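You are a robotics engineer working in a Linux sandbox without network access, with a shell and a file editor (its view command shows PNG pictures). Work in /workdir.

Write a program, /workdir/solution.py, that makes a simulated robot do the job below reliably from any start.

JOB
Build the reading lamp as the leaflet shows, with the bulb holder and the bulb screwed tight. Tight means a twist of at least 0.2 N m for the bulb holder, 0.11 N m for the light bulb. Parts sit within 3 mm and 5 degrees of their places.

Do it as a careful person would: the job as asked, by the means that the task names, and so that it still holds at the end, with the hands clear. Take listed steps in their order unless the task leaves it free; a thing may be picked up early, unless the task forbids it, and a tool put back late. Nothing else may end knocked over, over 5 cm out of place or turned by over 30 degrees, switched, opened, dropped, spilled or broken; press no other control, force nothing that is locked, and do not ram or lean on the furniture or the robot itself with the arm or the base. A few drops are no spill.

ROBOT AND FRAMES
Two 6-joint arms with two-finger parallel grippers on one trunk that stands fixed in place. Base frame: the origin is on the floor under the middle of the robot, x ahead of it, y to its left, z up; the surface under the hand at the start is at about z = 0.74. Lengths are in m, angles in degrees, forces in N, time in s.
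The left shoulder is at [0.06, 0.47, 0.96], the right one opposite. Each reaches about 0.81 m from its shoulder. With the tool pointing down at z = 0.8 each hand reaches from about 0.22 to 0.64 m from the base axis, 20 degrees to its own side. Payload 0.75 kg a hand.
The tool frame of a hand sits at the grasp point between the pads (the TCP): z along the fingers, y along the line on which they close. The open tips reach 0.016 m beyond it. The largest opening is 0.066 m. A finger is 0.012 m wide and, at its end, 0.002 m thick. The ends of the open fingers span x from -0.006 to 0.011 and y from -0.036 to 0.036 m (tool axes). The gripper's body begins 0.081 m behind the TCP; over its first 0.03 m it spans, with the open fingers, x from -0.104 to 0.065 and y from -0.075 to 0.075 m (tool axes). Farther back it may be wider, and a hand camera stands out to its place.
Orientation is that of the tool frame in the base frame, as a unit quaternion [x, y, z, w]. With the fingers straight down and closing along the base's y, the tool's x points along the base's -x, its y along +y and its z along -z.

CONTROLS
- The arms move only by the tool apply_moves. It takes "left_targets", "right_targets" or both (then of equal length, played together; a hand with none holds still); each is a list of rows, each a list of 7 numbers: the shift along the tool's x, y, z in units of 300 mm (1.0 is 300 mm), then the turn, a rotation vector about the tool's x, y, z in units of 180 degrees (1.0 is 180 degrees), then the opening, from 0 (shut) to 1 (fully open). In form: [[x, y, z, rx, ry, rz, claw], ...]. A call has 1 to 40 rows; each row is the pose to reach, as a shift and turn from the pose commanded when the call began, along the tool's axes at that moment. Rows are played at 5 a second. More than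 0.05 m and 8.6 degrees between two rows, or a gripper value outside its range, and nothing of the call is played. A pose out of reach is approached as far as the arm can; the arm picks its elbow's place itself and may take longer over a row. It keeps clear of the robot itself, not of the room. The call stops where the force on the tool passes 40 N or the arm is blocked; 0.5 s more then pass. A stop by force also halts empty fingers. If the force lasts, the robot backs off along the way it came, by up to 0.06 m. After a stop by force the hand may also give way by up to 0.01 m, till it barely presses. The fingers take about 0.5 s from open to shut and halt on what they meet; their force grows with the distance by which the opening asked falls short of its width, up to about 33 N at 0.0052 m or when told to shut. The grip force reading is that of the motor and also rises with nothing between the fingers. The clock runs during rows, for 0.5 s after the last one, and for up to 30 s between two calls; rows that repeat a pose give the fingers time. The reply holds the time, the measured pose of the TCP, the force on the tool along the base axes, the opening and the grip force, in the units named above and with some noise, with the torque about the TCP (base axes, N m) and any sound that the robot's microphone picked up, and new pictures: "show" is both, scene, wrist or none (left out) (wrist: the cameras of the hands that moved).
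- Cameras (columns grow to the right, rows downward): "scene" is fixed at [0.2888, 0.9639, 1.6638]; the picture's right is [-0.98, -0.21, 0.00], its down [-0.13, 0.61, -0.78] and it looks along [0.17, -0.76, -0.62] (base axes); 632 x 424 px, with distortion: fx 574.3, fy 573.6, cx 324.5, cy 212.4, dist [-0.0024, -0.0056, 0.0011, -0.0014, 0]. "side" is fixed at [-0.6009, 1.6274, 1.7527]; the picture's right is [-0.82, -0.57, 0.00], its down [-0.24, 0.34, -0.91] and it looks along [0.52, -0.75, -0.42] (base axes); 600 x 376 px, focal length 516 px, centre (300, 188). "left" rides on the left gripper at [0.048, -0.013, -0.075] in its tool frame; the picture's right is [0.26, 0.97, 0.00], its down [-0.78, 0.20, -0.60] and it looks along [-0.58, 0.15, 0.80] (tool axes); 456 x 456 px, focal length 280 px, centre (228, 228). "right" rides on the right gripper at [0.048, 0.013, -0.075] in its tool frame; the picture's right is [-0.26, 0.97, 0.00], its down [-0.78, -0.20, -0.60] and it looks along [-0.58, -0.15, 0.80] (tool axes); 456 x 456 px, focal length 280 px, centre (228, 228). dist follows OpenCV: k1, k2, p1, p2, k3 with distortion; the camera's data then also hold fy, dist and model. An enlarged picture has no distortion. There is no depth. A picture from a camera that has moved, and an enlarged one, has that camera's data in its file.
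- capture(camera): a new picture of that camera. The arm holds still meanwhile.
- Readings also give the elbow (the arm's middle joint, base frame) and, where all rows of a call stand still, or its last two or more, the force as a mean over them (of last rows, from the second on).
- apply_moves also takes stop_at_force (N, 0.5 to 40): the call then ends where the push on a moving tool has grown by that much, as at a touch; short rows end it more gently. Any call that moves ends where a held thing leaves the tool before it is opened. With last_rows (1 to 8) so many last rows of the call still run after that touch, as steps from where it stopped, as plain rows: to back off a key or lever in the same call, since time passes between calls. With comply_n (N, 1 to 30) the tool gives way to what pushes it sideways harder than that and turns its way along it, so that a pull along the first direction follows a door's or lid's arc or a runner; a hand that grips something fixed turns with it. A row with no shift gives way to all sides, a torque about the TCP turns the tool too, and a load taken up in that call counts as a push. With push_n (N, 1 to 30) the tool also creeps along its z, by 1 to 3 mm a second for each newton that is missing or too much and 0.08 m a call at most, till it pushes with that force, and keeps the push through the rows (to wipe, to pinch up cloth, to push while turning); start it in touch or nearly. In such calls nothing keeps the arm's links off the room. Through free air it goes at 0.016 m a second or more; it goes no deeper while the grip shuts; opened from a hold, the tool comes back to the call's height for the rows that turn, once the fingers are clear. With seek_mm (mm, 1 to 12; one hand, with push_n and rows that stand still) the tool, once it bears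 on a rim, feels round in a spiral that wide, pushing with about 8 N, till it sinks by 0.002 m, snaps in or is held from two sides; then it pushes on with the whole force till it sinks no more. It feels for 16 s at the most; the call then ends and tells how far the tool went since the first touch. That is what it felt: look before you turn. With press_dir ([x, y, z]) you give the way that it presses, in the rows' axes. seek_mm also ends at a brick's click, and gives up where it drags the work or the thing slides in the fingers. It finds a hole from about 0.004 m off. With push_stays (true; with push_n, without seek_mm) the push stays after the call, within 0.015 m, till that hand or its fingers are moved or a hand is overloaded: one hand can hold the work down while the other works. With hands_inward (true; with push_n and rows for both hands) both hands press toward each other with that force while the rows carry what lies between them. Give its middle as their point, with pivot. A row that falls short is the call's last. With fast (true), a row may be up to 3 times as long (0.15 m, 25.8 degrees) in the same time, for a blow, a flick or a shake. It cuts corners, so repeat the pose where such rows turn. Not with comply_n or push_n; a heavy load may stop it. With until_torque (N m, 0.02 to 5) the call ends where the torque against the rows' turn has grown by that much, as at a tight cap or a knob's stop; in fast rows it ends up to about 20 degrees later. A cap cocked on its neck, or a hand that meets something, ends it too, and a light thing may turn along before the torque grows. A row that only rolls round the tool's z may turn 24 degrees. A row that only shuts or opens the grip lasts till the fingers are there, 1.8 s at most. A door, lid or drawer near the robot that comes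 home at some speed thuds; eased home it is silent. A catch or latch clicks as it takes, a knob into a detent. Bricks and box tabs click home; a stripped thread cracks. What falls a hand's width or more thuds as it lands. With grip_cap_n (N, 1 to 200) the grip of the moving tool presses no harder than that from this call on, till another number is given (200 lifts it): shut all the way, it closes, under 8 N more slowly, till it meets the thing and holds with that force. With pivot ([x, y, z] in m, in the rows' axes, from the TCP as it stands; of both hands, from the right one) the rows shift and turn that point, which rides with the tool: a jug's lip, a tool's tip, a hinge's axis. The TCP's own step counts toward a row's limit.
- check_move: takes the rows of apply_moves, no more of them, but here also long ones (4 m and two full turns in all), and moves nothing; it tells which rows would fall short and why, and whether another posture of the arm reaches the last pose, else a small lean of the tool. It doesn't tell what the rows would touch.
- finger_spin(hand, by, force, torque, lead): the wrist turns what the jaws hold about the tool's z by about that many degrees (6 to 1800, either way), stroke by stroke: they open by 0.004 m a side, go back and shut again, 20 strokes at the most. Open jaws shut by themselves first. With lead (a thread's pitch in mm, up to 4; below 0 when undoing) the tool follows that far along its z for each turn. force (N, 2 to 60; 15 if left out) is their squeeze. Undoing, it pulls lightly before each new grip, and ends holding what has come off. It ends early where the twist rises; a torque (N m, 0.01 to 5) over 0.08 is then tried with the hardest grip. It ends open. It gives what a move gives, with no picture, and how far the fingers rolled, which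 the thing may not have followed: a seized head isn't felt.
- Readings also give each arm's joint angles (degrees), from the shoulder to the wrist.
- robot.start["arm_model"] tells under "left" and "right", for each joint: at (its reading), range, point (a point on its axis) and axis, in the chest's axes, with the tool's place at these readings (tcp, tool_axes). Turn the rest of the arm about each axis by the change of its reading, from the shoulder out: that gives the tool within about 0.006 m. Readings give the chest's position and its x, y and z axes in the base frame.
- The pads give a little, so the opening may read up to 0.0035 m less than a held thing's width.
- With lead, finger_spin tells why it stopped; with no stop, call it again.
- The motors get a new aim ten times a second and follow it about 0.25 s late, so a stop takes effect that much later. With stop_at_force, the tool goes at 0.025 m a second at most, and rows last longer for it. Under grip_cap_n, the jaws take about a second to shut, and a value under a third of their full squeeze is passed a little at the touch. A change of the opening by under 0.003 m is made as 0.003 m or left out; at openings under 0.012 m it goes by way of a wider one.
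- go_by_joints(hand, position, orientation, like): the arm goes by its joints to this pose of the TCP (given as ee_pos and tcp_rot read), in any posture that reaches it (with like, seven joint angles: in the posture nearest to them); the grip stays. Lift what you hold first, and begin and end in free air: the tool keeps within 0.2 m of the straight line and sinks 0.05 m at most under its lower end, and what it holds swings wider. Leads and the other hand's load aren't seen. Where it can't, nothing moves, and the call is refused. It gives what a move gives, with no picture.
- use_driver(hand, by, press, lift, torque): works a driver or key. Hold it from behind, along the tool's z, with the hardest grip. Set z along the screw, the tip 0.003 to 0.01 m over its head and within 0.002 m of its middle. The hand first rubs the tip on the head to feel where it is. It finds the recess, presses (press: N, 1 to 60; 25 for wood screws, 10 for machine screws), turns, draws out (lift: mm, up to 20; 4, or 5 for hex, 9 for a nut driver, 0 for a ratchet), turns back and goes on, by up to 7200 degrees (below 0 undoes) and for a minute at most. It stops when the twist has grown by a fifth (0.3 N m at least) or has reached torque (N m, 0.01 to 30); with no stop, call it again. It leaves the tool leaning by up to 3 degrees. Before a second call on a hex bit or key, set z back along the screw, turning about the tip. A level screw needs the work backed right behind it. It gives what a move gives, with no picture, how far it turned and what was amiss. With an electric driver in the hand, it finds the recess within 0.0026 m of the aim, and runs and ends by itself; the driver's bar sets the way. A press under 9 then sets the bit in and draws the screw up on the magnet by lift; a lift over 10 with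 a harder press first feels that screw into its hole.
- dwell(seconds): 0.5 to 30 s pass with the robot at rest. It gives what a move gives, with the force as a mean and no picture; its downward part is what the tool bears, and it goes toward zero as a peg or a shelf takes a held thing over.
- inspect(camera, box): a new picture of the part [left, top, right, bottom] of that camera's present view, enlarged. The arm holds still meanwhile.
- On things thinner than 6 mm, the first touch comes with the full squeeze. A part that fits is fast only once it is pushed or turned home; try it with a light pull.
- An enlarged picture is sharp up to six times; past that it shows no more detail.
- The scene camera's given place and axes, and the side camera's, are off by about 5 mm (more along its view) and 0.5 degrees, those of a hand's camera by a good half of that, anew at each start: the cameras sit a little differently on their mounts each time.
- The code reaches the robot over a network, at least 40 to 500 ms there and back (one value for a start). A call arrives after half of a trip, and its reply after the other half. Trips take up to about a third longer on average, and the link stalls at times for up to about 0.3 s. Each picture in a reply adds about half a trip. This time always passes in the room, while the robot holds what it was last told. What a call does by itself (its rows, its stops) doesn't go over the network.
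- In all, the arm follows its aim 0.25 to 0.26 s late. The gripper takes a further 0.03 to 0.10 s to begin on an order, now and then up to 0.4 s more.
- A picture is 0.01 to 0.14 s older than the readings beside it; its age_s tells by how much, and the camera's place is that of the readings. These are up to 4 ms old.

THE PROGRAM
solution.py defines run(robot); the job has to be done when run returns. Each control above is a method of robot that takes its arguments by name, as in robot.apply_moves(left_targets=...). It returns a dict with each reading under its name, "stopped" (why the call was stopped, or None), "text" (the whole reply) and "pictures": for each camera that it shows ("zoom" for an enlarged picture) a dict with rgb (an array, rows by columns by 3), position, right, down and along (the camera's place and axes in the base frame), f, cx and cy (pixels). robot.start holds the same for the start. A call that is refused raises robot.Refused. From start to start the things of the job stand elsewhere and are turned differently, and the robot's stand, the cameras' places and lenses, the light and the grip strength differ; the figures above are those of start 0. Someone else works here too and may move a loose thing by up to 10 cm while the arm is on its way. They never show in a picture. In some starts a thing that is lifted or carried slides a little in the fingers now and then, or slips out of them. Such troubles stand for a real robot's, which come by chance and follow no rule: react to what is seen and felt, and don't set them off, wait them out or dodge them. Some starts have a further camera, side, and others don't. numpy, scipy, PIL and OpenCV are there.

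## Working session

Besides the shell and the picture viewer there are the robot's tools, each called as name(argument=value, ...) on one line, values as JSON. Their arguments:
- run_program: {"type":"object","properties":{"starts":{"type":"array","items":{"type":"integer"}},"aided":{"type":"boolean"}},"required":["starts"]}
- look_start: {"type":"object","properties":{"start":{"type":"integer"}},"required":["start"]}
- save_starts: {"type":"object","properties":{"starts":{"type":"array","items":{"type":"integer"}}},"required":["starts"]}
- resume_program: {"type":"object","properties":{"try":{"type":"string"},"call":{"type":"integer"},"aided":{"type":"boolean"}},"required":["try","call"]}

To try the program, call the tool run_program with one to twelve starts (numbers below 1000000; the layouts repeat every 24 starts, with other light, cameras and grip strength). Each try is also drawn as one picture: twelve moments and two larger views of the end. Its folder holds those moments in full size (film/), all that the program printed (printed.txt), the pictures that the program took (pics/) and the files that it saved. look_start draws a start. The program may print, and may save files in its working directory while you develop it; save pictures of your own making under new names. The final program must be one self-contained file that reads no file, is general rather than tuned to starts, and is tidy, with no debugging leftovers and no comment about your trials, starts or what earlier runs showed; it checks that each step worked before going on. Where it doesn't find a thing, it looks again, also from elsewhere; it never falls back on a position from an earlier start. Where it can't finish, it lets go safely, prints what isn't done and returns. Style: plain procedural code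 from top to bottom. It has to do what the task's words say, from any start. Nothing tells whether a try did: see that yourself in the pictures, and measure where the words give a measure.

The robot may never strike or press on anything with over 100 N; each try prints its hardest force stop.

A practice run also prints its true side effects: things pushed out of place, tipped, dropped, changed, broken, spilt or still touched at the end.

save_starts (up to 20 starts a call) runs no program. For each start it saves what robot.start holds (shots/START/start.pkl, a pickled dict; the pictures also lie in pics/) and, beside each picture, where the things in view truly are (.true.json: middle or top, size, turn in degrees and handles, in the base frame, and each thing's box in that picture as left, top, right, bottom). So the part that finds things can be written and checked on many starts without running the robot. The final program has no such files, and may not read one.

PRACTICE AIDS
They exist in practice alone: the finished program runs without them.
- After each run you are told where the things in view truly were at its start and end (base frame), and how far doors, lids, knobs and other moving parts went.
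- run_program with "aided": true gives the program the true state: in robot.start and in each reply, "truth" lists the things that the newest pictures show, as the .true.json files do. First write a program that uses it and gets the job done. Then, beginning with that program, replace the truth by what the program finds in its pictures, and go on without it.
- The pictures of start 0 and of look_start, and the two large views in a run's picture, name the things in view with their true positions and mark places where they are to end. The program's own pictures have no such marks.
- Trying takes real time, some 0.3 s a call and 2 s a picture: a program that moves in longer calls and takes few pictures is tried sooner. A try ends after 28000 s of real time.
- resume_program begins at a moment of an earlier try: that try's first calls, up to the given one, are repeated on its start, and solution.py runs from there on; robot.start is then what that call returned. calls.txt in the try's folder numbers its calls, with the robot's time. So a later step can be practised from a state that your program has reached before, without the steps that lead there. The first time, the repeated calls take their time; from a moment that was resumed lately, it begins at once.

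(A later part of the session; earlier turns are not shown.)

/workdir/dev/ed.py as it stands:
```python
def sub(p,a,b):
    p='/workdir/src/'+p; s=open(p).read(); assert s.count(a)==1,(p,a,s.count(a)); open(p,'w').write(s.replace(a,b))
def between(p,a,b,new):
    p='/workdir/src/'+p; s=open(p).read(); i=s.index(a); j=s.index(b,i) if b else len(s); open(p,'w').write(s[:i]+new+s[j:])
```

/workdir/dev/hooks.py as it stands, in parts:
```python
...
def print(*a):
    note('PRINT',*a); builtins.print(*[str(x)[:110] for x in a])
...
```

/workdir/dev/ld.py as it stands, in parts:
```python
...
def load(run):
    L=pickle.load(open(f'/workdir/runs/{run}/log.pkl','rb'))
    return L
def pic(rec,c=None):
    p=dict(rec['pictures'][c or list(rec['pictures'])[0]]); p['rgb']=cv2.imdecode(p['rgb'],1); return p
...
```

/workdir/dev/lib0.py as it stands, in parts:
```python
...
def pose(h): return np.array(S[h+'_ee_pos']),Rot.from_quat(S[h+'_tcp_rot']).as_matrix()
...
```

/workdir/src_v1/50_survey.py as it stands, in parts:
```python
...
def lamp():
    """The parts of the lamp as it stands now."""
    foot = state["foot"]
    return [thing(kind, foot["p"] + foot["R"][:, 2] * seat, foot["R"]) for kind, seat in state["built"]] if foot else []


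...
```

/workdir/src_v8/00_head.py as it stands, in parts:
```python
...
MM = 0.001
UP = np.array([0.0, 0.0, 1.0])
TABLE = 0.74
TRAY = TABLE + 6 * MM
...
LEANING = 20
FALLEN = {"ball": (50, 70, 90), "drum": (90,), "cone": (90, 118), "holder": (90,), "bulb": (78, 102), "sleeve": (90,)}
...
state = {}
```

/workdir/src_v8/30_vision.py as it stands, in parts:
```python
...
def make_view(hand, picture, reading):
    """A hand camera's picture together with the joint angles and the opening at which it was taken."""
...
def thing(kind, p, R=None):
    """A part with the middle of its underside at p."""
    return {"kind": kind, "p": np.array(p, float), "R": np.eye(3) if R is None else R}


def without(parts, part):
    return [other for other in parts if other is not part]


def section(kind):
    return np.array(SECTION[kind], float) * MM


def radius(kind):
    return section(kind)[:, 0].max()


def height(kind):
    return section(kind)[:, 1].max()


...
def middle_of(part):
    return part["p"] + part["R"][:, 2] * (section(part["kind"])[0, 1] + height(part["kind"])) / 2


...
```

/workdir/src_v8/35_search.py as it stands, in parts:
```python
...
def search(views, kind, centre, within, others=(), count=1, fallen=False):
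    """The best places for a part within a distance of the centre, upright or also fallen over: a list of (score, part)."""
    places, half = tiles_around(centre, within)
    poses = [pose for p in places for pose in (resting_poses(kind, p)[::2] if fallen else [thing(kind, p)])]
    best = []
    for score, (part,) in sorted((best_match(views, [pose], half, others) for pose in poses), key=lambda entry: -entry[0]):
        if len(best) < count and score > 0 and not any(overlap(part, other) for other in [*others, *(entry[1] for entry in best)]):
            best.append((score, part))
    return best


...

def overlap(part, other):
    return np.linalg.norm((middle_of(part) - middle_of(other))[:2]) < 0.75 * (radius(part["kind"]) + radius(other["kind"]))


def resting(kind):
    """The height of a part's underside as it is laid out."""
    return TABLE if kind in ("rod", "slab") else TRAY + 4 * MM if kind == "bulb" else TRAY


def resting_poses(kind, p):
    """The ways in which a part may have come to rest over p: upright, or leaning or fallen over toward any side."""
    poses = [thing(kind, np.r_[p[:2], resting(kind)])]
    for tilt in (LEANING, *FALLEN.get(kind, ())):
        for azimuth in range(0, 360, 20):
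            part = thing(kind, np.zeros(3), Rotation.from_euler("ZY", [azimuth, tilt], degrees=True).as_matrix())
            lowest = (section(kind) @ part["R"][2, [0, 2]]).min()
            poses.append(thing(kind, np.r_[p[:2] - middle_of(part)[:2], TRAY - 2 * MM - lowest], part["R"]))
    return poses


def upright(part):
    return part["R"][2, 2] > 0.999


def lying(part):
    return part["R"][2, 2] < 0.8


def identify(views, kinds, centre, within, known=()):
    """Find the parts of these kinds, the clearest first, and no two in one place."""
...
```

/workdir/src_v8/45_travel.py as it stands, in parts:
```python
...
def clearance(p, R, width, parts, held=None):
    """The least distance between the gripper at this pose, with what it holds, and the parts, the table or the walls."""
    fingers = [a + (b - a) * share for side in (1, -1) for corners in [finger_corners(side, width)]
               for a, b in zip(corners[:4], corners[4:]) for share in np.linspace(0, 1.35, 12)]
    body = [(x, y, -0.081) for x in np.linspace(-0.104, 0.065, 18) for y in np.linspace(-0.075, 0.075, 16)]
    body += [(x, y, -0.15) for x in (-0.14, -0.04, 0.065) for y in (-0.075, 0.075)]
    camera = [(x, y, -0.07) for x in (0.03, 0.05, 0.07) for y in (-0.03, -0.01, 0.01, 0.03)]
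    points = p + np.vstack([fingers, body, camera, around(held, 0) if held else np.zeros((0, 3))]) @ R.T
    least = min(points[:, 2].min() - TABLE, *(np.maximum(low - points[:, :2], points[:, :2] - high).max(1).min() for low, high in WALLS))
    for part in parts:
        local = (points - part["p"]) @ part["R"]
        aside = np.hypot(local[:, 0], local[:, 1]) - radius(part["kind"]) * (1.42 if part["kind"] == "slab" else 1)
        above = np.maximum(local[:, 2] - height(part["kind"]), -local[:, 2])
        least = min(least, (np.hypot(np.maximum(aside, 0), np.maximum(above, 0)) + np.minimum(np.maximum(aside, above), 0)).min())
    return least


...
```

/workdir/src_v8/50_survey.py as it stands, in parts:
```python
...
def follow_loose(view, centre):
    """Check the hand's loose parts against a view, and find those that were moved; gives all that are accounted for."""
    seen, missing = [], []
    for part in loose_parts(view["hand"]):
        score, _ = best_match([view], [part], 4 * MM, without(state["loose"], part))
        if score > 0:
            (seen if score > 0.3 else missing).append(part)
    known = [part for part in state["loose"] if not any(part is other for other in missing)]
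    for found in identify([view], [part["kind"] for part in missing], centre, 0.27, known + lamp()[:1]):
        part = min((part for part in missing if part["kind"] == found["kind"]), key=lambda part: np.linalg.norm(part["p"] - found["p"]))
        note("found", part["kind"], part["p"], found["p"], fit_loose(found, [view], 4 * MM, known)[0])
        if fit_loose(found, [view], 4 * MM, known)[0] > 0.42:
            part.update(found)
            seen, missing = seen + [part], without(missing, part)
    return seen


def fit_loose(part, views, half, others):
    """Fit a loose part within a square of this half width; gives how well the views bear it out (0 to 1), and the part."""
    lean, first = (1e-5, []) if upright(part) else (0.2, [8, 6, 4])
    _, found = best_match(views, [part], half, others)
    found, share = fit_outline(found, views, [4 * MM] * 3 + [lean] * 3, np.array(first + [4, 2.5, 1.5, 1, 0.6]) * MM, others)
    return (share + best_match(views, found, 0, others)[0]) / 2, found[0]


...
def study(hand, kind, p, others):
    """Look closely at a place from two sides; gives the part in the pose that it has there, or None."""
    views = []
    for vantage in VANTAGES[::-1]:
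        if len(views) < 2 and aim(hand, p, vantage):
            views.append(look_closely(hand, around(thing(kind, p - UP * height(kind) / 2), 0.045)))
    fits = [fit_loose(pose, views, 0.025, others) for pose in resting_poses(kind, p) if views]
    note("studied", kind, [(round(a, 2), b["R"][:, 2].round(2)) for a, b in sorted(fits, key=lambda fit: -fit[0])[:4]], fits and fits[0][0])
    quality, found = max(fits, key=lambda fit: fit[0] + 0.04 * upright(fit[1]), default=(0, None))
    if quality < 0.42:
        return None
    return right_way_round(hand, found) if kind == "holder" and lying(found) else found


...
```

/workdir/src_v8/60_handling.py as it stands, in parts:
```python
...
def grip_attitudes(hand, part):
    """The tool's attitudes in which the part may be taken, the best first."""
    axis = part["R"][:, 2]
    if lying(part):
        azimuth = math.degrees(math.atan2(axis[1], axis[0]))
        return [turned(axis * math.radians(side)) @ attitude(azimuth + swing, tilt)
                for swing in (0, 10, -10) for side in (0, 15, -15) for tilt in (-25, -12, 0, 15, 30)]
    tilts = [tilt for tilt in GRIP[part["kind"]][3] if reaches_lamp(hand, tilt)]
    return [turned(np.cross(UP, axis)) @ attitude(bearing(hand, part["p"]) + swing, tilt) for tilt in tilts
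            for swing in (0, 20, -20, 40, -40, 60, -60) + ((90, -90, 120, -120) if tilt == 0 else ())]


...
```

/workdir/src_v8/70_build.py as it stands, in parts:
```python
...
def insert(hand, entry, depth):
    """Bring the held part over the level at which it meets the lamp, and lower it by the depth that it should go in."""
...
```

```bash
cd /workdir; cat src/70_build.py; cat dev/e35.py; cat dev/job.py; cat dev/mk.sh; cat dev/final.py; cat dev/ed.py
```

```text
# ---------------------------------------------------------------- the foot

WORK_PLACE = np.array([0.3, -0.08, TABLE])


def rod_grip(p):
    """The right hand's pose that holds the rod of a foot standing at p."""
    R = attitude(bearing("right", p), 65)
    return np.r_[p[:2], TABLE + 0.068] + R[:, 2] * 0.006, R


def slide_foot():
    """Take the rod low down and draw the foot over the table toward the work place."""
    p, R = rod_grip(state["foot"]["p"])
    jump("right", p - R[:, 2] * 0.1 + UP * 0.12, R)
    glide("right", p - R[:, 2] * 0.08, R)
    spot_lamp(look("right"))
    start = state["foot"]["p"]
    settle("right", *rod_grip(start), 1.5 * MM, 3 * MM)
    set_opening("right", 0)
    if not 4 * MM < opening("right") < 12 * MM:
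        raise Trouble("the fingers missed the rod")
    p, R = rod_grip(WORK_PLACE + unit(WORK_PLACE - start) * 8 * MM)
    glide("right", p, R, step=0.009)
    glide("right", tool("right")[0] * (1 - UP) + p * UP)


def fetch_foot():
    """Bring the foot, which is too heavy to lift, to where both hands reach it from above; gives views of it there."""
    centre, within = state["foot"]["p"] if state["foot"] else np.array([0.52, -0.05, TABLE]), 0.15
    for _ in range(7):
        views = find_lamp("right", centre, within)
        if np.linalg.norm(state["foot"]["p"] - WORK_PLACE) < 0.025:
            return views
        try:
            slide_foot()
            within = 0.025
        except Trouble as trouble:
            print(f"Again, as {trouble}.")
            within = 0.15
        centre = tool("right")[0]
        set_opening("right", FULL_OPEN)
        rise("right", 0.96)
        state["foot"] = thing("rod", np.r_[centre[:2], TABLE])
    raise Trouble("the foot could not be brought within reach")


def link_arms(views):
    """Bring both arms into one frame by their views of the foot."""
    foot = thing("rod", np.r_[state["foot"]["p"][:2], TABLE])
    for hand_views, parts in views:
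        state["sightings"] += [(view, foot, ray) for view in hand_views for ray in [sight(view, parts, [], (2 * MM, MM))] if ray is not None]
    adjust()
    state["foot"]["p"] = foot["p"]


# ---------------------------------------------------------------- setting parts on the lamp

# Sideways offsets to try, one after another, where a part does not go in.
NUDGES = np.array([(0, 0, 0), (0, 0, 0), (1, 0, 0), (-1, 0, 0), (0, 1, 0), (0, -1, 0)]) * 1.3 * MM


def tool_for(hand, p):
    """The tool's pose that holds the part upright with its underside at p, the fingers leaning away from the shoulder."""
    held, axis = state[hand]["held"], state["foot"]["R"][:, 2]
    if askew(hand):
        raise Trouble(f"the {held['kind']} has swung in the fingers")
    up = held["R"][:, 2]
    across = unit(np.array([0, 1, 0]) - up * up[1])
    wanted = unit(np.cross(axis, heading(bearing(hand, state["foot"]["p"]))))
    R = np.c_[axis, wanted, np.cross(axis, wanted)] @ np.c_[up, across, np.cross(up, across)].T
    return p - R @ held["p"], R


def carry(hand, level, back, aside):
    """Carry the held part to a height beside the lamp's axis, and see from there that the lamp is in its place."""
    azimuth = bearing(hand, state["foot"]["p"])
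    p, R = tool_for(hand, on_axis(level) - heading(azimuth) * back + heading(azimuth + 90 * side_of(hand)) * aside)
    rise(hand, tool(hand)[0][2] + 0.87 - held_part(hand)["p"][2])
    jump(hand, p, R)
    view = look(hand)
    refit_held(hand, view)
    spot_lamp(view, [held_part(hand)])
    return view


def sight_over(hand, level, views=()):
    """Measure the held part and the lamp under it in one close picture."""
    top = thing("dish", on_axis(level - 0.03))
    view = look_closely(hand, np.vstack([around(held_part(hand), 0.005), around(top, 0), on_axis(level)]))
    refit_held(hand, view)
    refit_lamp([*views, view], [held_part(hand)], (3, 2, 1, 0.6))
    note("lamp", on_axis(level), np.degrees(state["foot"]["R"][:2, 2]))


def insert(hand, entry, depth):
    """Bring the held part over the level at which it meets the lamp, and lower it by the depth that it should go in."""
    for nudge in NUDGES:
        glide(hand, *tool_for(hand, on_axis(entry + 0.012)))
        sight_over(hand, entry)
        settle(hand, *tool_for(hand, on_axis(entry + 0.004) + nudge))
        glide(hand, *tool_for(hand, on_axis(entry - depth - 0.002) + nudge), step=0.004)
        note("in", entry - level_of(held_part(hand)), depth)
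        check_hold(hand)
        if level_of(held_part(hand)) < entry - depth / 2:
            return
    raise Trouble(f"the {state[hand]['held']['kind']} does not go on")


def withdraw(hand):
    """Let go of the part on the lamp and lift the hand clear of it."""
    top = max(part["p"][2] + height(part["kind"]) for part in [*lamp(), held_part(hand)])
    let_go(hand)
    p, R = tool(hand)
    glide(hand, p * (1 - UP) + UP * max(top + 0.045, p[2]) - R[:, 2] * (1 - UP) * 0.04, step=0.02)


def can_follow(hand, level):
    """Whether the gripper can take the held part down the rod to this level, with its wrist still bent."""
    p, R = tool_for(hand, on_axis(level))
    return clearance(p, R, opening(hand), lamp()[:1]) > 0.006 and true_joints(hand, p, R, joints(hand))[4] > 0.15


def thread_on(hand, seat):
    """Slip the held part over the rod, and lower it as far as the gripper can follow."""
    tip = height("rod")
    view = carry(hand, tip + 0.05, 0.05, 0)
    glide(hand, *tool_for(hand, on_axis(tip + 0.035)))
    sight_over(hand, tip, [view])
    insert(hand, tip, 0.013)
    level = seat + 0.001
    while level < tip - 0.02 and not can_follow(hand, level):
        level += 0.002
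    glide(hand, *tool_for(hand, on_axis(level)), step=0.006)
    note("down", level - seat, level_of(held_part(hand)) - level)
    withdraw(hand)


def set_sleeve(hand, seat):
    """Lower the sleeve over the bulb into the dish."""
    top = level_of(lamp()[-1]) + height("bulb")
    carry(hand, top + 0.02, 0.02, 0.07)
    glide(hand, *tool_for(hand, on_axis(top + 0.015)))
    sight_over(hand, top)
    settle(hand, *tool_for(hand, on_axis(top + 0.008)), 1.5 * MM, 3 * MM)
    insert(hand, seat + 0.01, 0.01)
    withdraw(hand)


def set_shade(hand, seat):
    """Lower the shade till it rests on the sleeve."""
    top, foot = level_of(lamp()[-1]) + height("sleeve"), state["foot"]
    carry(hand, top + 0.03, 0.02, 0.13)
    if np.linalg.norm(state["foot"]["p"] - foot["p"]) < 8 * MM:
        state["foot"] = foot  # it has not moved, and the close views of the sleeve placed it more finely
    glide(hand, *tool_for(hand, on_axis(top + 0.02)))
    refit_held(hand, look(hand))
    for nudge in NUDGES[1:] * 1.5:
        settle(hand, *tool_for(hand, on_axis(seat + 0.02) + nudge))
        glide(hand, *tool_for(hand, on_axis(seat - 0.002) + nudge), step=0.004)
        note("shade", level_of(held_part(hand)) - seat)
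        if level_of(held_part(hand)) < seat + 0.008:
            break
        glide(hand, tool(hand)[0] + UP * 0.008)
    withdraw(hand)


def take_off(hand, part):
    """Lift a part that sits wrongly off the lamp again."""
    home, top = state[hand]["taken_at"], max(each["p"][2] + height(each["kind"]) for each in lamp())
    state["loose"].append(part)
    try:
        pick(hand, part)
    finally:
        state["loose"], state[hand]["taken_at"] = without(state["loose"], part), home
    rise(hand, tool(hand)[0][2] + top + 0.02 - held_part(hand)["p"][2])


# ---------------------------------------------------------------- screwing

# For each screwed part: the level at which it meets the lamp, how far it slips in before the thread
# takes, the thread's pitch (mm), and the twist that counts as tight (N m).
THREAD = {"holder": (167, 7, 1.25, 0.2), "bulb": (189, 5.5, 2.5, 0.11)}
TWIST = 0.26  # aimed for with both: the holder bears the bulb's twist too, and so is proved tight once more
STROKE = 115


def take_mounted(hand, part):
    """Measure a part that stands on its thread, and take it by its middle."""
    view, axis = look_closely(hand, around(part, 0.014)), state["foot"]["R"][:, 2]
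    _, (found,) = best_match([view], [part], 8 * MM)
    (found,), share = fit_outline([found], [view], [3 * MM, 3 * MM, MM, 0.02, 0.02, 0.02], np.array([4, 3, 2, 1.2, 0.8, 0.5]) * MM)
    note("regrip", share, found["p"], found["p"] - part["p"], np.degrees(found["R"][:2, 2]))
    if share < 0.45:
        raise Trouble(f"the {part['kind']} is not seen on its thread")
    found = thing(part["kind"], middle_of(found) - axis * height(part["kind"]) / 2, state["foot"]["R"])
    state["foot"]["p"] = state["foot"]["p"] + (found["p"] - on_axis(level_of(found)))
    R = turned(np.cross(axis, tool(hand)[1][:, 2])) @ tool(hand)[1]
    settle(hand, grip_place(found, R), R, tries=4)
    set_opening(hand, 0)
    hold(hand, found)
    check_hold(hand)


def regrip(hand):
    """Let go of the part being screwed, turn the hand back, and take the part again."""
    part = held_part(hand)
    play(hand, [holding_at(hand, joints(hand))] * 2)
    state[hand]["held"] = None
    set_opening(hand, grip_width(part["kind"]) + 0.02)
    for share in (0.5, 1):
        turn_about(hand, joints(hand), middle_of(part), -state["foot"]["R"][:, 2], (-STROKE - math.degrees(joints(hand)[5])) * share)
    take_mounted(hand, thing(part["kind"], on_axis(level_of(part)), state["foot"]["R"]))


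def stroke(hand):
    """Turn the part on till the wrist is at its end, the part is tight or the fingers slip; records the twist that it bore."""
    kind, moments = state[hand]["held"]["kind"], state[hand]["moments"]
    q, pivot, axis = joints(hand), middle_of(held_part(hand)), -state["foot"]["R"][:, 2]
    twists, slid = [0.0, 0.0], 0.0
    while math.degrees(q[5]) < STROKE and state["twist"][kind] < TWIST and abs(slid) < 2.5 * MM:
        loaded, before = len(twists) < 3 or max(twists[-2:]) > 0.075, held_part(hand)["p"]
        q = turn_about(hand, q, pivot, axis, 5 if loaded else 15, THREAD[kind][2] * MM, PUSH)
        moments.append(state["reading"][hand + "_moment"][2])
        twists.append(moments[-1] - np.median(moments[:30]))
        state["twist"][kind] = max(state["twist"][kind], np.median(twists[-3:]))
        slid = slid + (held_part(hand)["p"] - before) @ tool(hand)[1][:, 0] if loaded else 0.0
    note("stroke", np.round(twists[2:], 2), slid, tool(hand)[0] - true_tool(hand, q)[0])
    check_hold(hand)
    return np.median(twists[-3:])


def tighten(hand):
    """Turn the held part, stroke by stroke, till it is tight."""
    kind, hard_strokes = state[hand]["held"]["kind"], 0
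    for _ in range(16):
        hard_strokes += stroke(hand) > 0.12
        if state["twist"][kind] >= TWIST or hard_strokes == 4:
            break
        regrip(hand)
    play(hand, [holding_at(hand, joints(hand))] * 2)
    note("screwed", kind, state["twist"][kind], np.median(state[hand]["moments"][:30]), level_of(held_part(hand)))
    withdraw(hand)


def screw_on(hand, _seat):
    """Set the held part on its thread and screw it tight."""
    kind = state[hand]["held"]["kind"]
    entry, slip = np.array(THREAD[kind][:2]) * MM
    view = carry(hand, entry + 0.04, 0.0, 0.04)
    glide(hand, *tool_for(hand, on_axis(entry + 0.03)))
    sight_over(hand, entry, [view])
    insert(hand, entry, slip)
    state["twist"][kind] = 0.0
    tighten(hand)


def screw_further(hand, part):
    """Come down on a part that stands on its thread, and screw it tight."""
    R = attitude(bearing(hand, part["p"]), 0)
    state["twist"][part["kind"]] = 0.0
    set_opening(hand, grip_width(part["kind"]) + 0.024)
    jump(hand, grip_place(part, R) + UP * 0.06, R)
    take_mounted(hand, part)
    tighten(hand)
# recovery practice within the whole job: the fingers are opened on purpose on the way to the lamp; some beads are left to the right hand
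NOW={'plan':None}
_carry=carry
def brief(kind):
    call('capture',camera='scene'); return [(t['centre'],t['tilt']) for t in truth(kind)]
def carry(hand,level,back,aside):
    if NOW['plan'] is None:
        NOW['rng']=rng=np.random.default_rng(int(state['foot']['p'][0]*1e7))
        b=rng.permutation(6); NOW['plan']={int(b[0]):'right',int(b[1]):'right'} if FORCED else {}
        NOW['plan'].update({int(b[2]):'drop',int(rng.integers(6,11)):'drop'})
    i=len(state['built'])-2; mode=NOW['plan'].pop(i,None); kind=state[hand]['held']['kind']
    if mode is None: return _carry(hand,level,back,aside)
    az=bearing(hand,state['foot']['p'])
    p,R=tool_for(hand,on_axis(level)-heading(az)*back+heading(az+90*side_of(hand))*aside)
    rise(hand,tool(hand)[0][2]+0.87-held_part(hand)['p'][2])
    if mode=='right':
        R=attitude(-55,lean_of(hand)); p=np.array([0.43,-0.07,TABLE+0.004])-R@state[hand]['held']['p']
        jump(hand,p+UP*0.1,R); glide(hand,p,R); set_opening(hand,FULL_OPEN); NOW['blind']=i
    else:
        a=joints(hand); b=posture(hand,p,R); n=18; k=int(NOW['rng'].integers(2,15))
        p0,R0=state[hand]['command']; poses=[chain(hand,holding_at(hand,a+(b-a)*j/n))[:2] for j in range(1,k+3)]
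        rows=[np.r_[R0.T@(p-p0)/.3,turn_of(R0.T@R)/np.pi,float(j>=k)].tolist() for j,(p,R) in enumerate(poses)]
        call('apply_moves',**{hand+'_targets':rows}); state[hand]['command']=poses[-1]; state[hand]['opening']=1.0
    call('dwell',seconds=3); note('DROP',mode,kind,brief(kind))
    lose(kind,tool(hand)[0]); state[hand]['held']=None
    raise Trouble('practice '+mode+' '+kind)
FORCED=True
_find=find
def find(hand,part,after):
    if hand=='left' and NOW.get('blind')==len(state['built'])-2 and part['p'][1]<0.05: return False
    r=_find(hand,part,after); NOW['misses']=0 if r else NOW.get('misses',0)+1
    if NOW['misses']>=3: print('LOST',part['kind'],brief(part['kind'])); raise SystemExit
    return r
_withdraw=withdraw
def withdraw(hand):
    if state[hand]['held']['kind']=='bulb' and state['twist'].get('bulb',0)>0.2 and not NOW.get('stripped'):
        NOW['stripped']=True; regrip(hand); q,pivot,axis=joints(hand),middle_of(held_part(hand)),-state['foot']['R'][:,2]; m=[]
        for i in range(10):
            q=turn_about(hand,q,pivot,axis,5,0,PUSH); m.append(state['reading'][hand+'_moment'][2]-np.median(state[hand]['moments'][:30]))
            if 'heard' in state['reading']['text']: note('HEARD',state['reading']['text'][-80:])
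        note('STRIP',np.round(m,2)); play(hand,[holding_at(hand,joints(hand))]*2)
    _withdraw(hand)
_back_off=back_off
def back_off(hand):
    kind=steps_left()[0][0] if steps_left() else 'shade'
    note('MISHAP',kind,'held' if state[hand]['held'] else 'empty',opening(hand),tool(hand)[0],'t',state['reading']['t'])
    _back_off(hand); tell(kind)
_run=run
def run(robot):
    try:
        state['reading']=dict(robot.start); _rec('start',robot.start,{}); LOG[0]['start']=dict(robot.start)
        _run(robot)
    except SystemExit: pass
    except Exception: traceback.print_exc()
    finally: dump()
_back_off=back_off
def back_off(hand):
    kind=steps_left()[0][0] if steps_left() else 'shade'
    note('MISHAP',kind,'held' if state[hand]['held'] else 'empty',opening(hand),tool(hand)[0],'t',state['reading']['t'])
    _back_off(hand)
    if 'truth' in state['robot'].start: tell(kind,'rod')
_run=run
def run(robot):
    try:
        if 'SAVED' in globals():
            dev_begin(robot); state.setdefault('twist',{}); state.setdefault('at_work','left')
            for h in HANDS: state[h].setdefault('moments',[]); state[h].setdefault('taken_at',None)
            try: build(); print('The lamp is built.')
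            except Trouble as e: print('TROUBLE',e)
        else:
            state['reading']=dict(robot.start); _rec('start',robot.start,{}); LOG[0]['start']=dict(robot.start)
            _run(robot)
    except Exception: traceback.print_exc()
    finally:
        dump()
#!/bin/bash
# mk.sh exp.py [run call] : library + hooks + experiment (+ saved state for resume_program)
cd /workdir; cat src/[0-9]*.py dev/hooks.py dev/$1 > solution.py
if [ -n "$2" ]; then python3 - "$2" "$3" >> solution.py <<'P'
import sys,pickle,base64
L=pickle.load(open(f'/workdir/runs/{sys.argv[1]}/log.pkl','rb')); n=int(sys.argv[2])
s=dict([r for r in L if r['n']==n][0]['state']); s['n']=n
print('SAVED=%r'%base64.b64encode(pickle.dumps(s)))
P
fi
python3 -m py_compile solution.py
# builds the final solution.py: src without the note(...) lines, and checks for leftovers
import ast,glob,re,sys,builtins
s=''.join(open(f).read() for f in sorted(glob.glob('/workdir/src/[0-9]*.py')))
s=''.join(l for l in s.splitlines(True) if not re.match(r'\s*note\(',l))
t=ast.parse(s)
assert 'note(' not in s
top={n.name for n in t.body if isinstance(n,ast.FunctionDef)}|{x.id for n in t.body if isinstance(n,ast.Assign) for g in n.targets for x in ast.walk(g) if isinstance(x,ast.Name)}
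top|={a.asname or a.name for n in t.body if isinstance(n,(ast.Import,ast.ImportFrom)) for a in n.names}
loads={x.id for x in ast.walk(t) if isinstance(x,ast.Name) and isinstance(x.ctx,ast.Load)}
print('unused top:',top-loads-{'run'})
for f in ast.walk(t):
    if isinstance(f,ast.FunctionDef):
        st={x.id for x in ast.walk(f) if isinstance(x,ast.Name) and isinstance(x.ctx,ast.Store)}|{a.arg for g in ast.walk(f) if isinstance(g,ast.arguments) for a in g.args+([g.vararg] if g.vararg else [])+([g.kwarg] if g.kwarg else [])}
        ld={x.id for x in ast.walk(f) if isinstance(x,ast.Name) and isinstance(x.ctx,ast.Load)}
        if st-ld-{'_'}: print('unused in',f.name,st-ld-{'_'})
        if f in t.body:
            inner={g.name for g in ast.walk(f) if isinstance(g,ast.FunctionDef)}|{h.name for h in ast.walk(f) if isinstance(h,ast.ExceptHandler)}
            und=ld-st-top-inner-set(dir(builtins))-{'Trouble'}
            if und: print('UNDEFINED in',f.name,und)
            if st&top: print('shadows in',f.name,st&top)
print('lines',s.count('\n'),'longest',max(map(len,s.splitlines())))
open(sys.argv[1] if len(sys.argv)>1 else '/workdir/solution.py','w').write(s)
def sub(p,a,b):
    p='/workdir/src/'+p; s=open(p).read(); assert s.count(a)==1,(p,a,s.count(a)); open(p,'w').write(s.replace(a,b))
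def between(p,a,b,new):
    p='/workdir/src/'+p; s=open(p).read(); i=s.index(a); j=s.index(b,i) if b else len(s); open(p,'w').write(s[:i]+new+s[j:])
```

```bash
cd /workdir; cat dev/hooks.py; ls dev | tr '\n' ' '; ls runs | tail -12; df -h /workdir | tail -1
```

```text
# ======== development hooks (not part of the final program)
import pickle,time,traceback,copy,base64
np.set_printoptions(precision=4,suppress=True,linewidth=200)
LOG=[]; BASE=[0]
_call=call
import builtins
def note(*a):
    with open('notes.txt','a') as f: builtins.print('  #%d'%(len(LOG)-1+BASE[0]),*[(np.round(x,4) if isinstance(x,(np.ndarray,float,np.floating)) else x) for x in a],file=f)
def print(*a):
    note('PRINT',*a); builtins.print(*[str(x)[:110] for x in a])
def _rec(name,r,args):
    rec={k:v for k,v in state['reading'].items() if k not in('arm_model','pictures') and ' times; ' not in k}
    rec['tag']=name; rec['n']=len(LOG)+BASE[0]; rec['args']={k:v for k,v in args.items() if 'targets' not in k}
    rec['errors']={h:state[h]['errors'].copy() for h in HANDS if h in state}
    rec['pictures']={c:{k:(cv2.imencode('.png',np.ascontiguousarray(v))[1] if k=='rgb' else v) for k,v in p.items()} for c,p in r.get('pictures',{}).items()}
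    LOG.append(rec)
def _snap():
    if LOG: LOG[-1]['state']=copy.deepcopy({k:v for k,v in state.items() if k not in('robot','reading','solids','sightings')})
def call(name,**a):
    _snap()
    r=_call(name,**a); _rec(name,r,a)
    if r['stopped']: note('[stopped]',name,r['stopped'])
    return r
def dump(): _snap(); pickle.dump(LOG,open('log.pkl','wb'))
TN={'brass collar':'collar','cherry ball':'ball','brass ring':'ring','marble drum':'drum','cherry cone':'cone','brass dish':'dish','bulb holder':'holder','light bulb':'bulb','opal sleeve':'sleeve','lamp shade':'shade','lamp foot':'rod'}
def truth(kind): return [t for t in state['reading'].get('truth',[]) if TN.get(t['name'])==kind]
def tell(*kinds,camera='scene'):
    call('capture',camera=camera)
    for k in kinds:
        for t in truth(k): note('TRUE',{a:b for a,b in t.items() if a not in('size','box')})
def show(h,tag=''):
    S=state['reading']; note(tag,'t',S['t'],h,'p',np.round(tool(h)[0],4),'F',S[h+'_wrist_force'],'M',S[h+'_moment'],'w',S[h+'_gripper_width'],'g',S[h+'_grip_force'],'q',S[h+'_joint angles'])
def extra(r):
    return ' | '.join(l for l in r['text'].split('\n') if not l.startswith(('left_','right_','chest','t:','left joints','right joints')))
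def dev_begin(robot):
    state.update(robot=robot,reading={k:v for k,v in robot.start.items() if k!='pictures'},solids={},sightings=[])
    if 'SAVED' in globals():
        s=pickle.loads(base64.b64decode(SAVED)); BASE[0]=s.pop('n'); state.update(s)
    else:
        for h in HANDS: state[h]=load_arm(robot.start,h)
    _rec('start',robot.start,{}); LOG[0]['start']={k:v for k,v in robot.start.items()}
a.png an2.py an3.py an4.py an5.py an6.py b.png c.png e1.py e10.py e11.py e12.py e13.py e14.py e15.py e16.py e17.py e18.py e19.py e2.py e20.py e21.py e22.py e23.py e24.py e25.py e26.py e27.py e28.py e29.py e3.py e30.py e31.py e32.py e33.py e34.py e35.py e4.py e5.py e6.py e7.py e8.py e9.py ed.py final.py hooks.py job.py kin.py ld.py lib0.py mk.sh mot.py o1.txt o2.txt ov.py ov2.py sh.py sheet0.png sheet1.png t1.py t10.py t11.py t12.py t13.py t14.py t15.py t16.py t17.py t18.py t19.py t2.py t3.py t30.py t31.py t32.py t33.py t34.py t35.py t36.py t37.py t38.py t39.py t4.py t40.py t41.py t42.py t43.py t44.py t45.py t46.py t47.py t48.py t49.py t5.py t50.py t51.py t52.py t53.py t54.py t55.py t56.py t57.py t58.py t59.py t6.py t60.py t7.py t8.py t9.py tab.py vz.py 048_start139
048_start140
048_start141
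048_start142
049_start143
049_start144
049_start145
049_start146
049_start147
049_start148
049_start149
049_start150
/dev/vda        252G  9.8G   72G  12% /
```

```bash
cd /workdir; grep -n "DROP\|MISHAP\|Looking\|LOST" runs/049_start144/notes.txt | head -30; grep -n "DROP\|MISHAP\|Looking\|LOST" runs/049_start145/notes.txt | head -30; cat runs/049_start144/printed.txt | head -30;  cat runs/049_start145/printed.txt | head -30
```

```text
42:  #178 DROP right ring [([0.443, 0.206, 0.751], 0), ([0.435, -0.061, 0.745], 0)]
43:  #178 PRINT Looking again, as practice right ring.
44:  #178 MISHAP ring empty 0.0659 [ 0.4287 -0.0688  0.7648] t 380.9
78:  #277 DROP drop ring [([0.301, -0.084, 0.823], 0), ([0.326, -0.048, 0.775], 0)]
79:  #277 PRINT Looking again, as practice drop ring.
80:  #277 MISHAP ring empty 0.0659 [ 0.3011 -0.0538  0.9485] t 570.1
104:  #416 PRINT Looking again, as the ring cannot be found within reach.
105:  #416 MISHAP ring empty 0.0655 [ 0.2521 -0.1313  0.9199] t 1094.7
130:  #573 PRINT Looking again, as the ring cannot be found within reach.
131:  #573 MISHAP ring empty 0.0655 [ 0.2705 -0.0367  0.9512] t 1696.9
152:  #713 PRINT Looking again, as the ring cannot be found within reach.
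153:  #713 MISHAP ring empty 0.0655 [ 0.2785 -0.0385  0.9542] t 2254.9
176:  #862 PRINT Looking again, as the ring cannot be found within reach.
177:  #862 MISHAP ring empty 0.0655 [ 0.271  -0.0372  0.9513] t 2851.0
200:  #1012 PRINT Looking again, as the ring cannot be found within reach.
201:  #1012 MISHAP ring empty 0.0655 [ 0.275  -0.0452  0.95  ] t 3454.0
220:  #1161 PRINT Looking again, as the ring cannot be found within reach.
221:  #1161 MISHAP ring empty 0.0655 [ 0.2713 -0.0379  0.9512] t 4060.2
243:  #1301 PRINT Looking again, as the ring cannot be found within reach.
244:  #1301 MISHAP ring empty 0.0655 [ 0.2495 -0.1391  0.9243] t 4627.2
268:  #1456 PRINT Looking again, as the ring cannot be found within reach.
269:  #1456 MISHAP ring empty 0.0655 [ 0.2708 -0.0373  0.951 ] t 5229.6
290:  #1596 PRINT Looking again, as the ring cannot be found within reach.
292:  #1596 MISHAP ring empty 0.0659 [0.2998 0.38   1.0804] t 5764.9
295:  #1601 MISHAP ring empty 0.0655 [ 0.2793 -0.0388  0.9544] t 5773.9
29:  #141 DROP right ball [([0.432, -0.069, 0.758], 0)]
30:  #141 PRINT Looking again, as practice right ball.
31:  #141 MISHAP ball empty 0.066 [ 0.4282 -0.0672  0.7718] t 325.1
77:  #284 DROP right ring [([0.432, -0.068, 0.745], 0), ([0.293, -0.082, 0.823], 0)]
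78:  #284 PRINT Looking again, as practice right ring.
79:  #284 MISHAP ring empty 0.066 [ 0.4292 -0.0673  0.7656] t 624.8
100:  #353 DROP drop cone [([0.35, 0.021, 0.754], 0)]
101:  #353 PRINT Looking again, as practice drop cone.
102:  #353 MISHAP cone empty 0.066 [0.3258 0.0105 0.9742] t 756.6
122:  #419 DROP drop dish [([0.36, -0.154, 0.747], 0)]
123:  #419 PRINT Looking again, as practice drop dish.
124:  #419 MISHAP dish empty 0.066 [ 0.3182 -0.1594  0.9506] t 903.2
129:  #431 PRINT Looking again, as the dish cannot be found within reach.
130:  #431 MISHAP dish empty 0.066 [ 0.3489 -0.2105  0.9383] t 925.7
134:  #443 PRINT Looking again, as the dish cannot be found within reach.
135:  #443 MISHAP dish empty 0.066 [ 0.35   -0.2109  0.939 ] t 951.7
139:  #455 PRINT Looking again, as the dish cannot be found within reach.
140:  #455 MISHAP dish empty 0.066 [ 0.3493 -0.2111  0.9404] t 978.0
144:  #467 PRINT Looking again, as the dish cannot be found within reach.
145:  #467 MISHAP dish empty 0.066 [ 0.3489 -0.2124  0.9423] t 1004.3
149:  #479 PRINT Looking again, as the dish cannot be found within reach.
150:  #479 MISHAP dish empty 0.066 [ 0.3519 -0.2093  0.9309] t 1030.1
154:  #491 PRINT Looking again, as the dish cannot be found within reach.
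155:  #491 MISHAP dish empty 0.066 [ 0.3499 -0.211   0.9404] t 1056.5
159:  #503 PRINT Looking again, as the dish cannot be found within reach.
160:  #503 MISHAP dish empty 0.066 [ 0.3474 -0.214   0.9451] t 1082.6
164:  #515 PRINT Looking again, as the dish cannot be found within reach.
165:  #515 MISHAP dish empty 0.066 [ 0.3499 -0.2114  0.9406] t 1109.0
169:  #527 PRINT Looking again, as the dish cannot be found within reach.
171:  #527 MISHAP dish empty 0.066 [0.2999 0.3801 1.0805] t 1135.4
Looking again, as practice right ring.
Looking again, as practice drop ring.
Looking again, as the ring cannot be found within reach.
Looking again, as the ring cannot be found within reach.
Looking again, as the ring cannot be found within reach.
Looking again, as the ring cannot be found within reach.
Looking again, as the ring cannot be found within reach.
Looking again, as the ring cannot be found within reach.
Looking again, as the ring cannot be found within reach.
Looking again, as the ring cannot be found within reach.
Looking again, as the ring cannot be found within reach.
Stopped, as the ring could not be put in its place. Not done: ring, cone, dish, holder, bulb, sleeve, shade.
Looking again, as practice right ball.
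Looking again, as practice right ring.
Looking again, as practice drop cone.
Looking again, as practice drop dish.
Looking again, as the dish cannot be found within reach.
Looking again, as the dish cannot be found within reach.
Looking again, as the dish cannot be found within reach.
Looking again, as the dish cannot be found within reach.
Looking again, as the dish cannot be found within reach.
Looking again, as the dish cannot be found within reach.
Looking again, as the dish cannot be found within reach.
Looking again, as the dish cannot be found within reach.
Looking again, as the dish cannot be found within reach.
Stopped, as the dish could not be put in its place. Not done: dish, holder, bulb, sleeve, shade.
```

```bash
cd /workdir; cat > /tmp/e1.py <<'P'
import sys; sys.path.insert(0,'/workdir/dev')
from ed import *
sub('45_travel.py','''        aside = np.hypot(local[:, 0], local[:, 1]) - radius(part["kind"]) * (1.42 if part["kind"] == "slab" else 1)
''','''        aside = np.linalg.norm(local[:, :2], np.inf if part["kind"] == "slab" else 2, axis=1) - radius(part["kind"])
''')
sub('35_search.py','''resting_poses(kind, p)[::2] if fallen''','''resting_poses(kind, p, 40) if fallen''')
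between('35_search.py','def overlap(part, other):','def upright(part):','''def overlap(part, other):
    """Whether the two would stand in each other, rather than beside or above each other."""
    apart, kinds = middle_of(part) - middle_of(other), (part["kind"], other["kind"])
    return np.linalg.norm(apart[:2]) < 0.75 * sum(map(radius, kinds)) and abs(apart[2]) < 0.42 * sum(map(height, kinds))


def resting(kind):
    """The height of a part's underside as it is laid out."""
    return TABLE if kind in ("rod", "slab") else TRAY + 4 * MM if kind == "bulb" else TRAY


def grounds(p):
    """The heights on which a part near p may have come to rest: a tray's, or that of the foot's slab."""
    beyond = np.abs((p - state["foot"]["p"]) @ state["foot"]["R"])[:2].max() - radius("slab")
    return [ground for ground, there in ((TRAY, beyond > -0.03), (TABLE + height("slab"), beyond < 0.03)) if there]


def resting_poses(kind, p, step):
    """The ways in which a part may have come to rest over p: upright, or leaning or fallen over toward any side."""
    poses = [thing(kind, np.r_[p[:2], resting(kind)])]
    for tilt in (LEANING, *FALLEN.get(kind, ())):
        for azimuth in range(0, 360, step):
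            part = thing(kind, np.zeros(3), Rotation.from_euler("ZY", [azimuth, tilt], degrees=True).as_matrix())
            lowest = (section(kind) @ part["R"][2, [0, 2]]).min()
            poses.append(thing(kind, np.r_[p[:2] - middle_of(part)[:2], TRAY - 2 * MM - lowest], part["R"]))
    return [thing(kind, pose["p"] + UP * (ground - TRAY), pose["R"]) for ground in grounds(p) for pose in poses]


''')
sub('50_survey.py','for pose in resting_poses(kind, p) if views]','for pose in resting_poses(kind, p, 20) if views]')
sub('60_handling.py','''for swing in (0, 20, -20, 40, -40, 60, -60) + ((90, -90, 120, -120) if tilt == 0 else ())]''','''for swing in (0, 20, -20, 40, -40, 60, -60, 90, -90, 120, -120)]''')
P
python3 /tmp/e1.py; cat dev/ld.py | head -40; cat dev/t60.py | head -40; cat dev/t59.py | head -40
```

```text
import pickle,cv2,numpy as np
np.set_printoptions(precision=4,suppress=True,linewidth=200)
def load(run):
    L=pickle.load(open(f'/workdir/runs/{run}/log.pkl','rb'))
    return L
def pic(rec,c=None):
    p=dict(rec['pictures'][c or list(rec['pictures'])[0]]); p['rgb']=cv2.imdecode(p['rgb'],1); return p
def proj(c,P):
    d=np.array(P)-c['position']; z=d@c['along']
    return np.stack([c['cx']+c['f']*(d@c['right'])/z,c['cy']+c['f']*(d@c['down'])/z],-1)
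def sheet(ims,name,cols=3,size=None):
    size=size or (max(i.shape[1] for i in ims),max(i.shape[0] for i in ims))
    out=[]
    for i in ims:
        s=min(size[0]/i.shape[1],size[1]/i.shape[0]); j=cv2.resize(i,None,fx=s,fy=s,interpolation=cv2.INTER_AREA if s<1 else cv2.INTER_CUBIC) if s!=1 else i
        o=np.zeros((size[1],size[0],3),np.uint8); o[:j.shape[0],:j.shape[1]]=j[:size[1],:size[0]]; out.append(o)
    while len(out)%cols: out.append(out[0]*0)
    cv2.imwrite(name,np.vstack([np.hstack(out[k:k+cols]) for k in range(0,len(out),cols)])[...,::-1])
import sys,re,glob,numpy as np
nan=np.nan
for f in sorted(glob.glob(f'/workdir/runs/{sys.argv[1]}_start*')):
    print('==',f[-3:])
    for l in open(f+'/notes.txt'):
        x=l.split()
        if len(x)<2: continue
        if x[1] in('FIRST','SECOND'):
            y=eval(l[l.index('['):]); print(' ',x[1],x[2],x[3],'holder-foot',y[2]-y[0],'bulb-holder',y[3]-y[2] if x[2]=='bulb' else '')
        if x[1]=='released':
            y=eval(l[l.index('['):]); print('  released',y[2]-y[0],y[3]-y[2])
        if x[1]=='SWEEP':
            R=np.array(eval(l[l.index('['):])); a=R[:,5]-R[:,3] if x[2]=='holder' else R[:,6]-R[:,5]
            print('   ',x[2][0],x[3],' '.join('%.0f:%.0f'%(u,100*v) for u,v in zip(a,R[:,1])), '| foot',R[-1,3]-R[0,3],'' if x[2]=='holder' else 'holder %s'%(R[-1,5]-R[0,5]))
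from vz import *
L=load('047_start136'); state['solids']={}
r=[x for x in L if x['n']==143][0]; state.update(r['state']); state['reading']=r
hand='left'; arm=state[hand]; target=np.array([0.619,0.3045,0.7672]); q0=joints(hand)
print([ (x['n'],x['tag']) for x in L if 134<=x['n']<=146]); print(np.degrees(q0).round())
for v in VANTAGES[::-1]:
    swing,tilt,roll,distance=v
    R = attitude(bearing(hand, target) + swing, tilt, roll)
    p = target - R @ (distance * arm["camera_axes"] @ unit([0, -0.32, 1]) + arm["camera_at"])
    q=posture(hand,p,R)
    if q is None: print(v,None); continue
    print(v,np.degrees(q).round(),np.array([clearance(*true_tool(hand,q0+(q-q0)*s),.066,obstacles()) for s in np.linspace(0,1,9)]).round(3))
for v in VANTAGES[::-1]:
    swing,tilt,roll,distance=v
    R = attitude(bearing(hand, target) + swing, tilt, roll)
    p = target - R @ (distance * arm["camera_axes"] @ unit([0, -0.32, 1]) + arm["camera_at"])
    import time; t=time.time(); r=route(hand,posture(hand,p,R)); print(v,r and len(r),round(time.time()-t,2))
```

```bash
cd /workdir; cat > /tmp/e2.py <<'P'
import sys; sys.path.insert(0,'/workdir/dev')
from ed import *
sub('50_survey.py','centre, 0.27, known + lamp()[:1]):','centre, 0.27, known + lamp()):')
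P
python3 /tmp/e2.py; cat dev/vz.py; sed -n 78,104p runs/049_start144/notes.txt | cut -c1-260
```

```text
import sys,glob,pickle,cv2,numpy as np
from ld import load,pic,sheet
G=globals()
for f in sorted(glob.glob('/workdir/src/[0-9]*.py')): exec(compile(open(f).read(),f,'exec'),G)
NAMES={'brass collar':'collar','cherry ball':'ball','brass ring':'ring','marble drum':'drum','cherry cone':'cone','brass dish':'dish','bulb holder':'holder','light bulb':'bulb','opal sleeve':'sleeve','lamp shade':'shade','lamp foot':'rod'}
def setup(s):
    st=pickle.load(open(f'/workdir/shots/{s%24}/start.pkl','rb')) if isinstance(s,int) else s
    state['solids']={}
    for h in HANDS: state[h]=load_arm(st,h)
    return st
def truths(T):
    out=[]
    for t in T:
        if t['name'] in NAMES:
            out.append(thing(NAMES[t['name']],t['centre'][:2]+[t['foot_top_z'][0]],turned([0,0,np.radians(t['yaw'])]) if t['name']=='lamp foot' else None))
    out+=[thing('slab',t['p'],t['R']) for t in out if t['kind']=='rod']
    return out
def draw(view,parts,others=(),scale=1,col=(255,0,255),gain=1.3,im=None):
    if im is None: im=cv2.resize(np.clip(view['image']*gain,0,255).astype(np.uint8),None,fx=scale,fy=scale,interpolation=cv2.INTER_CUBIC)
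    if parts:
        P,U,N,vis=outline(parts,view,others)
        for u,v in zip(U,vis):
            if np.abs(u).max()<5000: cv2.circle(im,tuple(int(x) for x in ((u+.5)*scale-.5)*16),10 if v else 6,col if v else (0,255,255),-1,cv2.LINE_AA,4)
    return im
def note(*a): pass
  #277 DROP drop ring [([0.301, -0.084, 0.823], 0), ([0.326, -0.048, 0.775], 0)]
  #277 PRINT Looking again, as practice drop ring.
  #277 MISHAP ring empty 0.0659 [ 0.3011 -0.0538  0.9485] t 570.1
  #280 TRUE {'name': 'brass ring', 'centre': [0.301, -0.084, 0.823], 'yaw': -39.0, 'tilt': 0, 'foot_top_z': [0.818, 0.828]}
  #280 TRUE {'name': 'brass ring', 'centre': [0.326, -0.048, 0.775], 'yaw': -41.0, 'tilt': 0, 'foot_top_z': [0.77, 0.78]}
  #283 found ring [ 0.3011 -0.0538  0.746 ] [ 0.3279 -0.0609  0.746 ] 0.6823
  #292 found ring [ 0.3279 -0.0609  0.746 ] [ 0.319  -0.0627  0.746 ] 0.6778
  #292 lost 0.3752 [ 0.4446 -0.2888  0.7535] [-0.1164 -0.276   0.9541]
  #295 found ring [ 0.319  -0.0627  0.746 ] [ 0.3158 -0.0774  0.746 ] 0.556
  #298 found ring [ 0.3158 -0.0774  0.746 ] [ 0.315  -0.0685  0.746 ] 0.5902
  #301 found ring [ 0.315  -0.0685  0.746 ] [ 0.3328 -0.0649  0.746 ] 0.5665
  #304 found ring [ 0.3328 -0.0649  0.746 ] [ 0.3289 -0.0776  0.746 ] 0.5363
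  #310 found ring [ 0.3289 -0.0776  0.746 ] [ 0.32   -0.0615  0.746 ] 0.6402
  #313 found ring [ 0.32   -0.0615  0.746 ] [ 0.318  -0.0767  0.746 ] 0.5318
  #319 found ring [ 0.318  -0.0767  0.746 ] [ 0.3323 -0.0678  0.746 ] 0.5895
  #319 lost 0.5659 [ 0.4269 -0.2981  0.7527] [ 0.2438 -0.328   0.9127]
  #319 studied ring [] []
  #334 found ring [ 0.3323 -0.0678  0.746 ] [ 0.3239 -0.0667  0.746 ] 0.6014
  #337 found ring [ 0.3239 -0.0667  0.746 ] [ 0.3293 -0.0524  0.746 ] 0.5789
  #352 found ring [ 0.3293 -0.0524  0.746 ] [ 0.3203 -0.0649  0.746 ] 0.6174
  #390 lost 0.162 [ 0.3207 -0.0364  0.7526] [-0. -0.  1.]
  #396 lost 0.0 [ 0.7071 -0.3592  0.7536] [-0.0563  0.3427  0.9377]
  #399 lost 0.2032 [ 0.3305 -0.038   0.7568] [-0.3339 -0.0315  0.9421]
  #399 lost 0.0 [ 0.3163 -0.0064  0.751 ] [0. 0. 1.]
  #408 lost 0.4131 [ 0.3279 -0.0284  0.7535] [-0. -0.  1.]
  #416 studied ring [(0.45, array([ 0.07, -0.16,  0.98])), (0.41, array([-0.1 ,  0.1 ,  0.99])), (0.39, array([-0.09,  0.02,  1.  ])), (0.38, array([-0.07,  0.01,  1.  ]))] 0.3292
  #416 PRINT Looking again, as the ring cannot be found within reach.
```

```bash
cd /workdir/dev; cat > t61.py <<'P'
from vz import *
import time,copy
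L=load('049_start144'); state['solids']={}
for r in L:
    if 281<=r['n']<=416 and r['tag']=='capture' and 'scene' not in r['pictures']:
        state.update(copy.deepcopy(r['state'])); state['reading']=r
        h=list(r['pictures'])[0]; v=make_view(h,pic(r),r)
        part=[p for p in state['loose'] if p['kind']=='ring'][0]
        others=without(state['loose'],part)+lamp()
        t=time.time()
        g=search([v],'ring',np.array([0.32,-0.05,0.77]),0.2,others,5,fallen=True)
        fits=sorted([fit_loose(x,[v],4*MM,others) for s,x in g if s>.2],key=lambda f:-f[0])
        print(r['n'],h,round(time.time()-t,1),[(round(a,2),middle_of(b).round(3).tolist(),round(b['R'][2,2],2)) for a,b in fits[:2]])
        if r['n']>330: break
P
python3 t61.py
```

```text
283 left 11.5 [(0.65, [0.321, -0.054, 0.774], np.float64(1.0))]
286 left 8.9 []
289 left 10.7 [(0.71, [0.322, -0.054, 0.774], np.float64(1.0))]
292 left 9.5 [(0.7, [0.322, -0.054, 0.772], np.float64(1.0))]
295 left 11.9 [(0.68, [0.323, -0.054, 0.773], np.float64(1.0))]
298 left 10.3 [(0.7, [0.323, -0.054, 0.773], np.float64(1.0))]
301 left 9.8 [(0.7, [0.321, -0.054, 0.771], np.float64(1.0))]
304 left 12.5 [(0.67, [0.322, -0.054, 0.772], np.float64(1.0))]
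307 left 10.6 [(0.74, [0.322, -0.055, 0.771], np.float64(1.0))]
310 left 9.7 [(0.7, [0.322, -0.055, 0.771], np.float64(1.0))]
313 left 10.4 [(0.71, [0.322, -0.055, 0.773], np.float64(1.0))]
316 left 11.7 [(0.74, [0.322, -0.055, 0.772], np.float64(1.0))]
319 left 9.9 [(0.72, [0.322, -0.054, 0.772], np.float64(1.0))]
322 left 8.7 []
325 left 9.7 [(0.71, [0.322, -0.053, 0.773], np.float64(1.0))]
328 left 8.8 [(0.61, [0.32, -0.052, 0.777], np.float64(0.93))]
331 left 5.7 []
```

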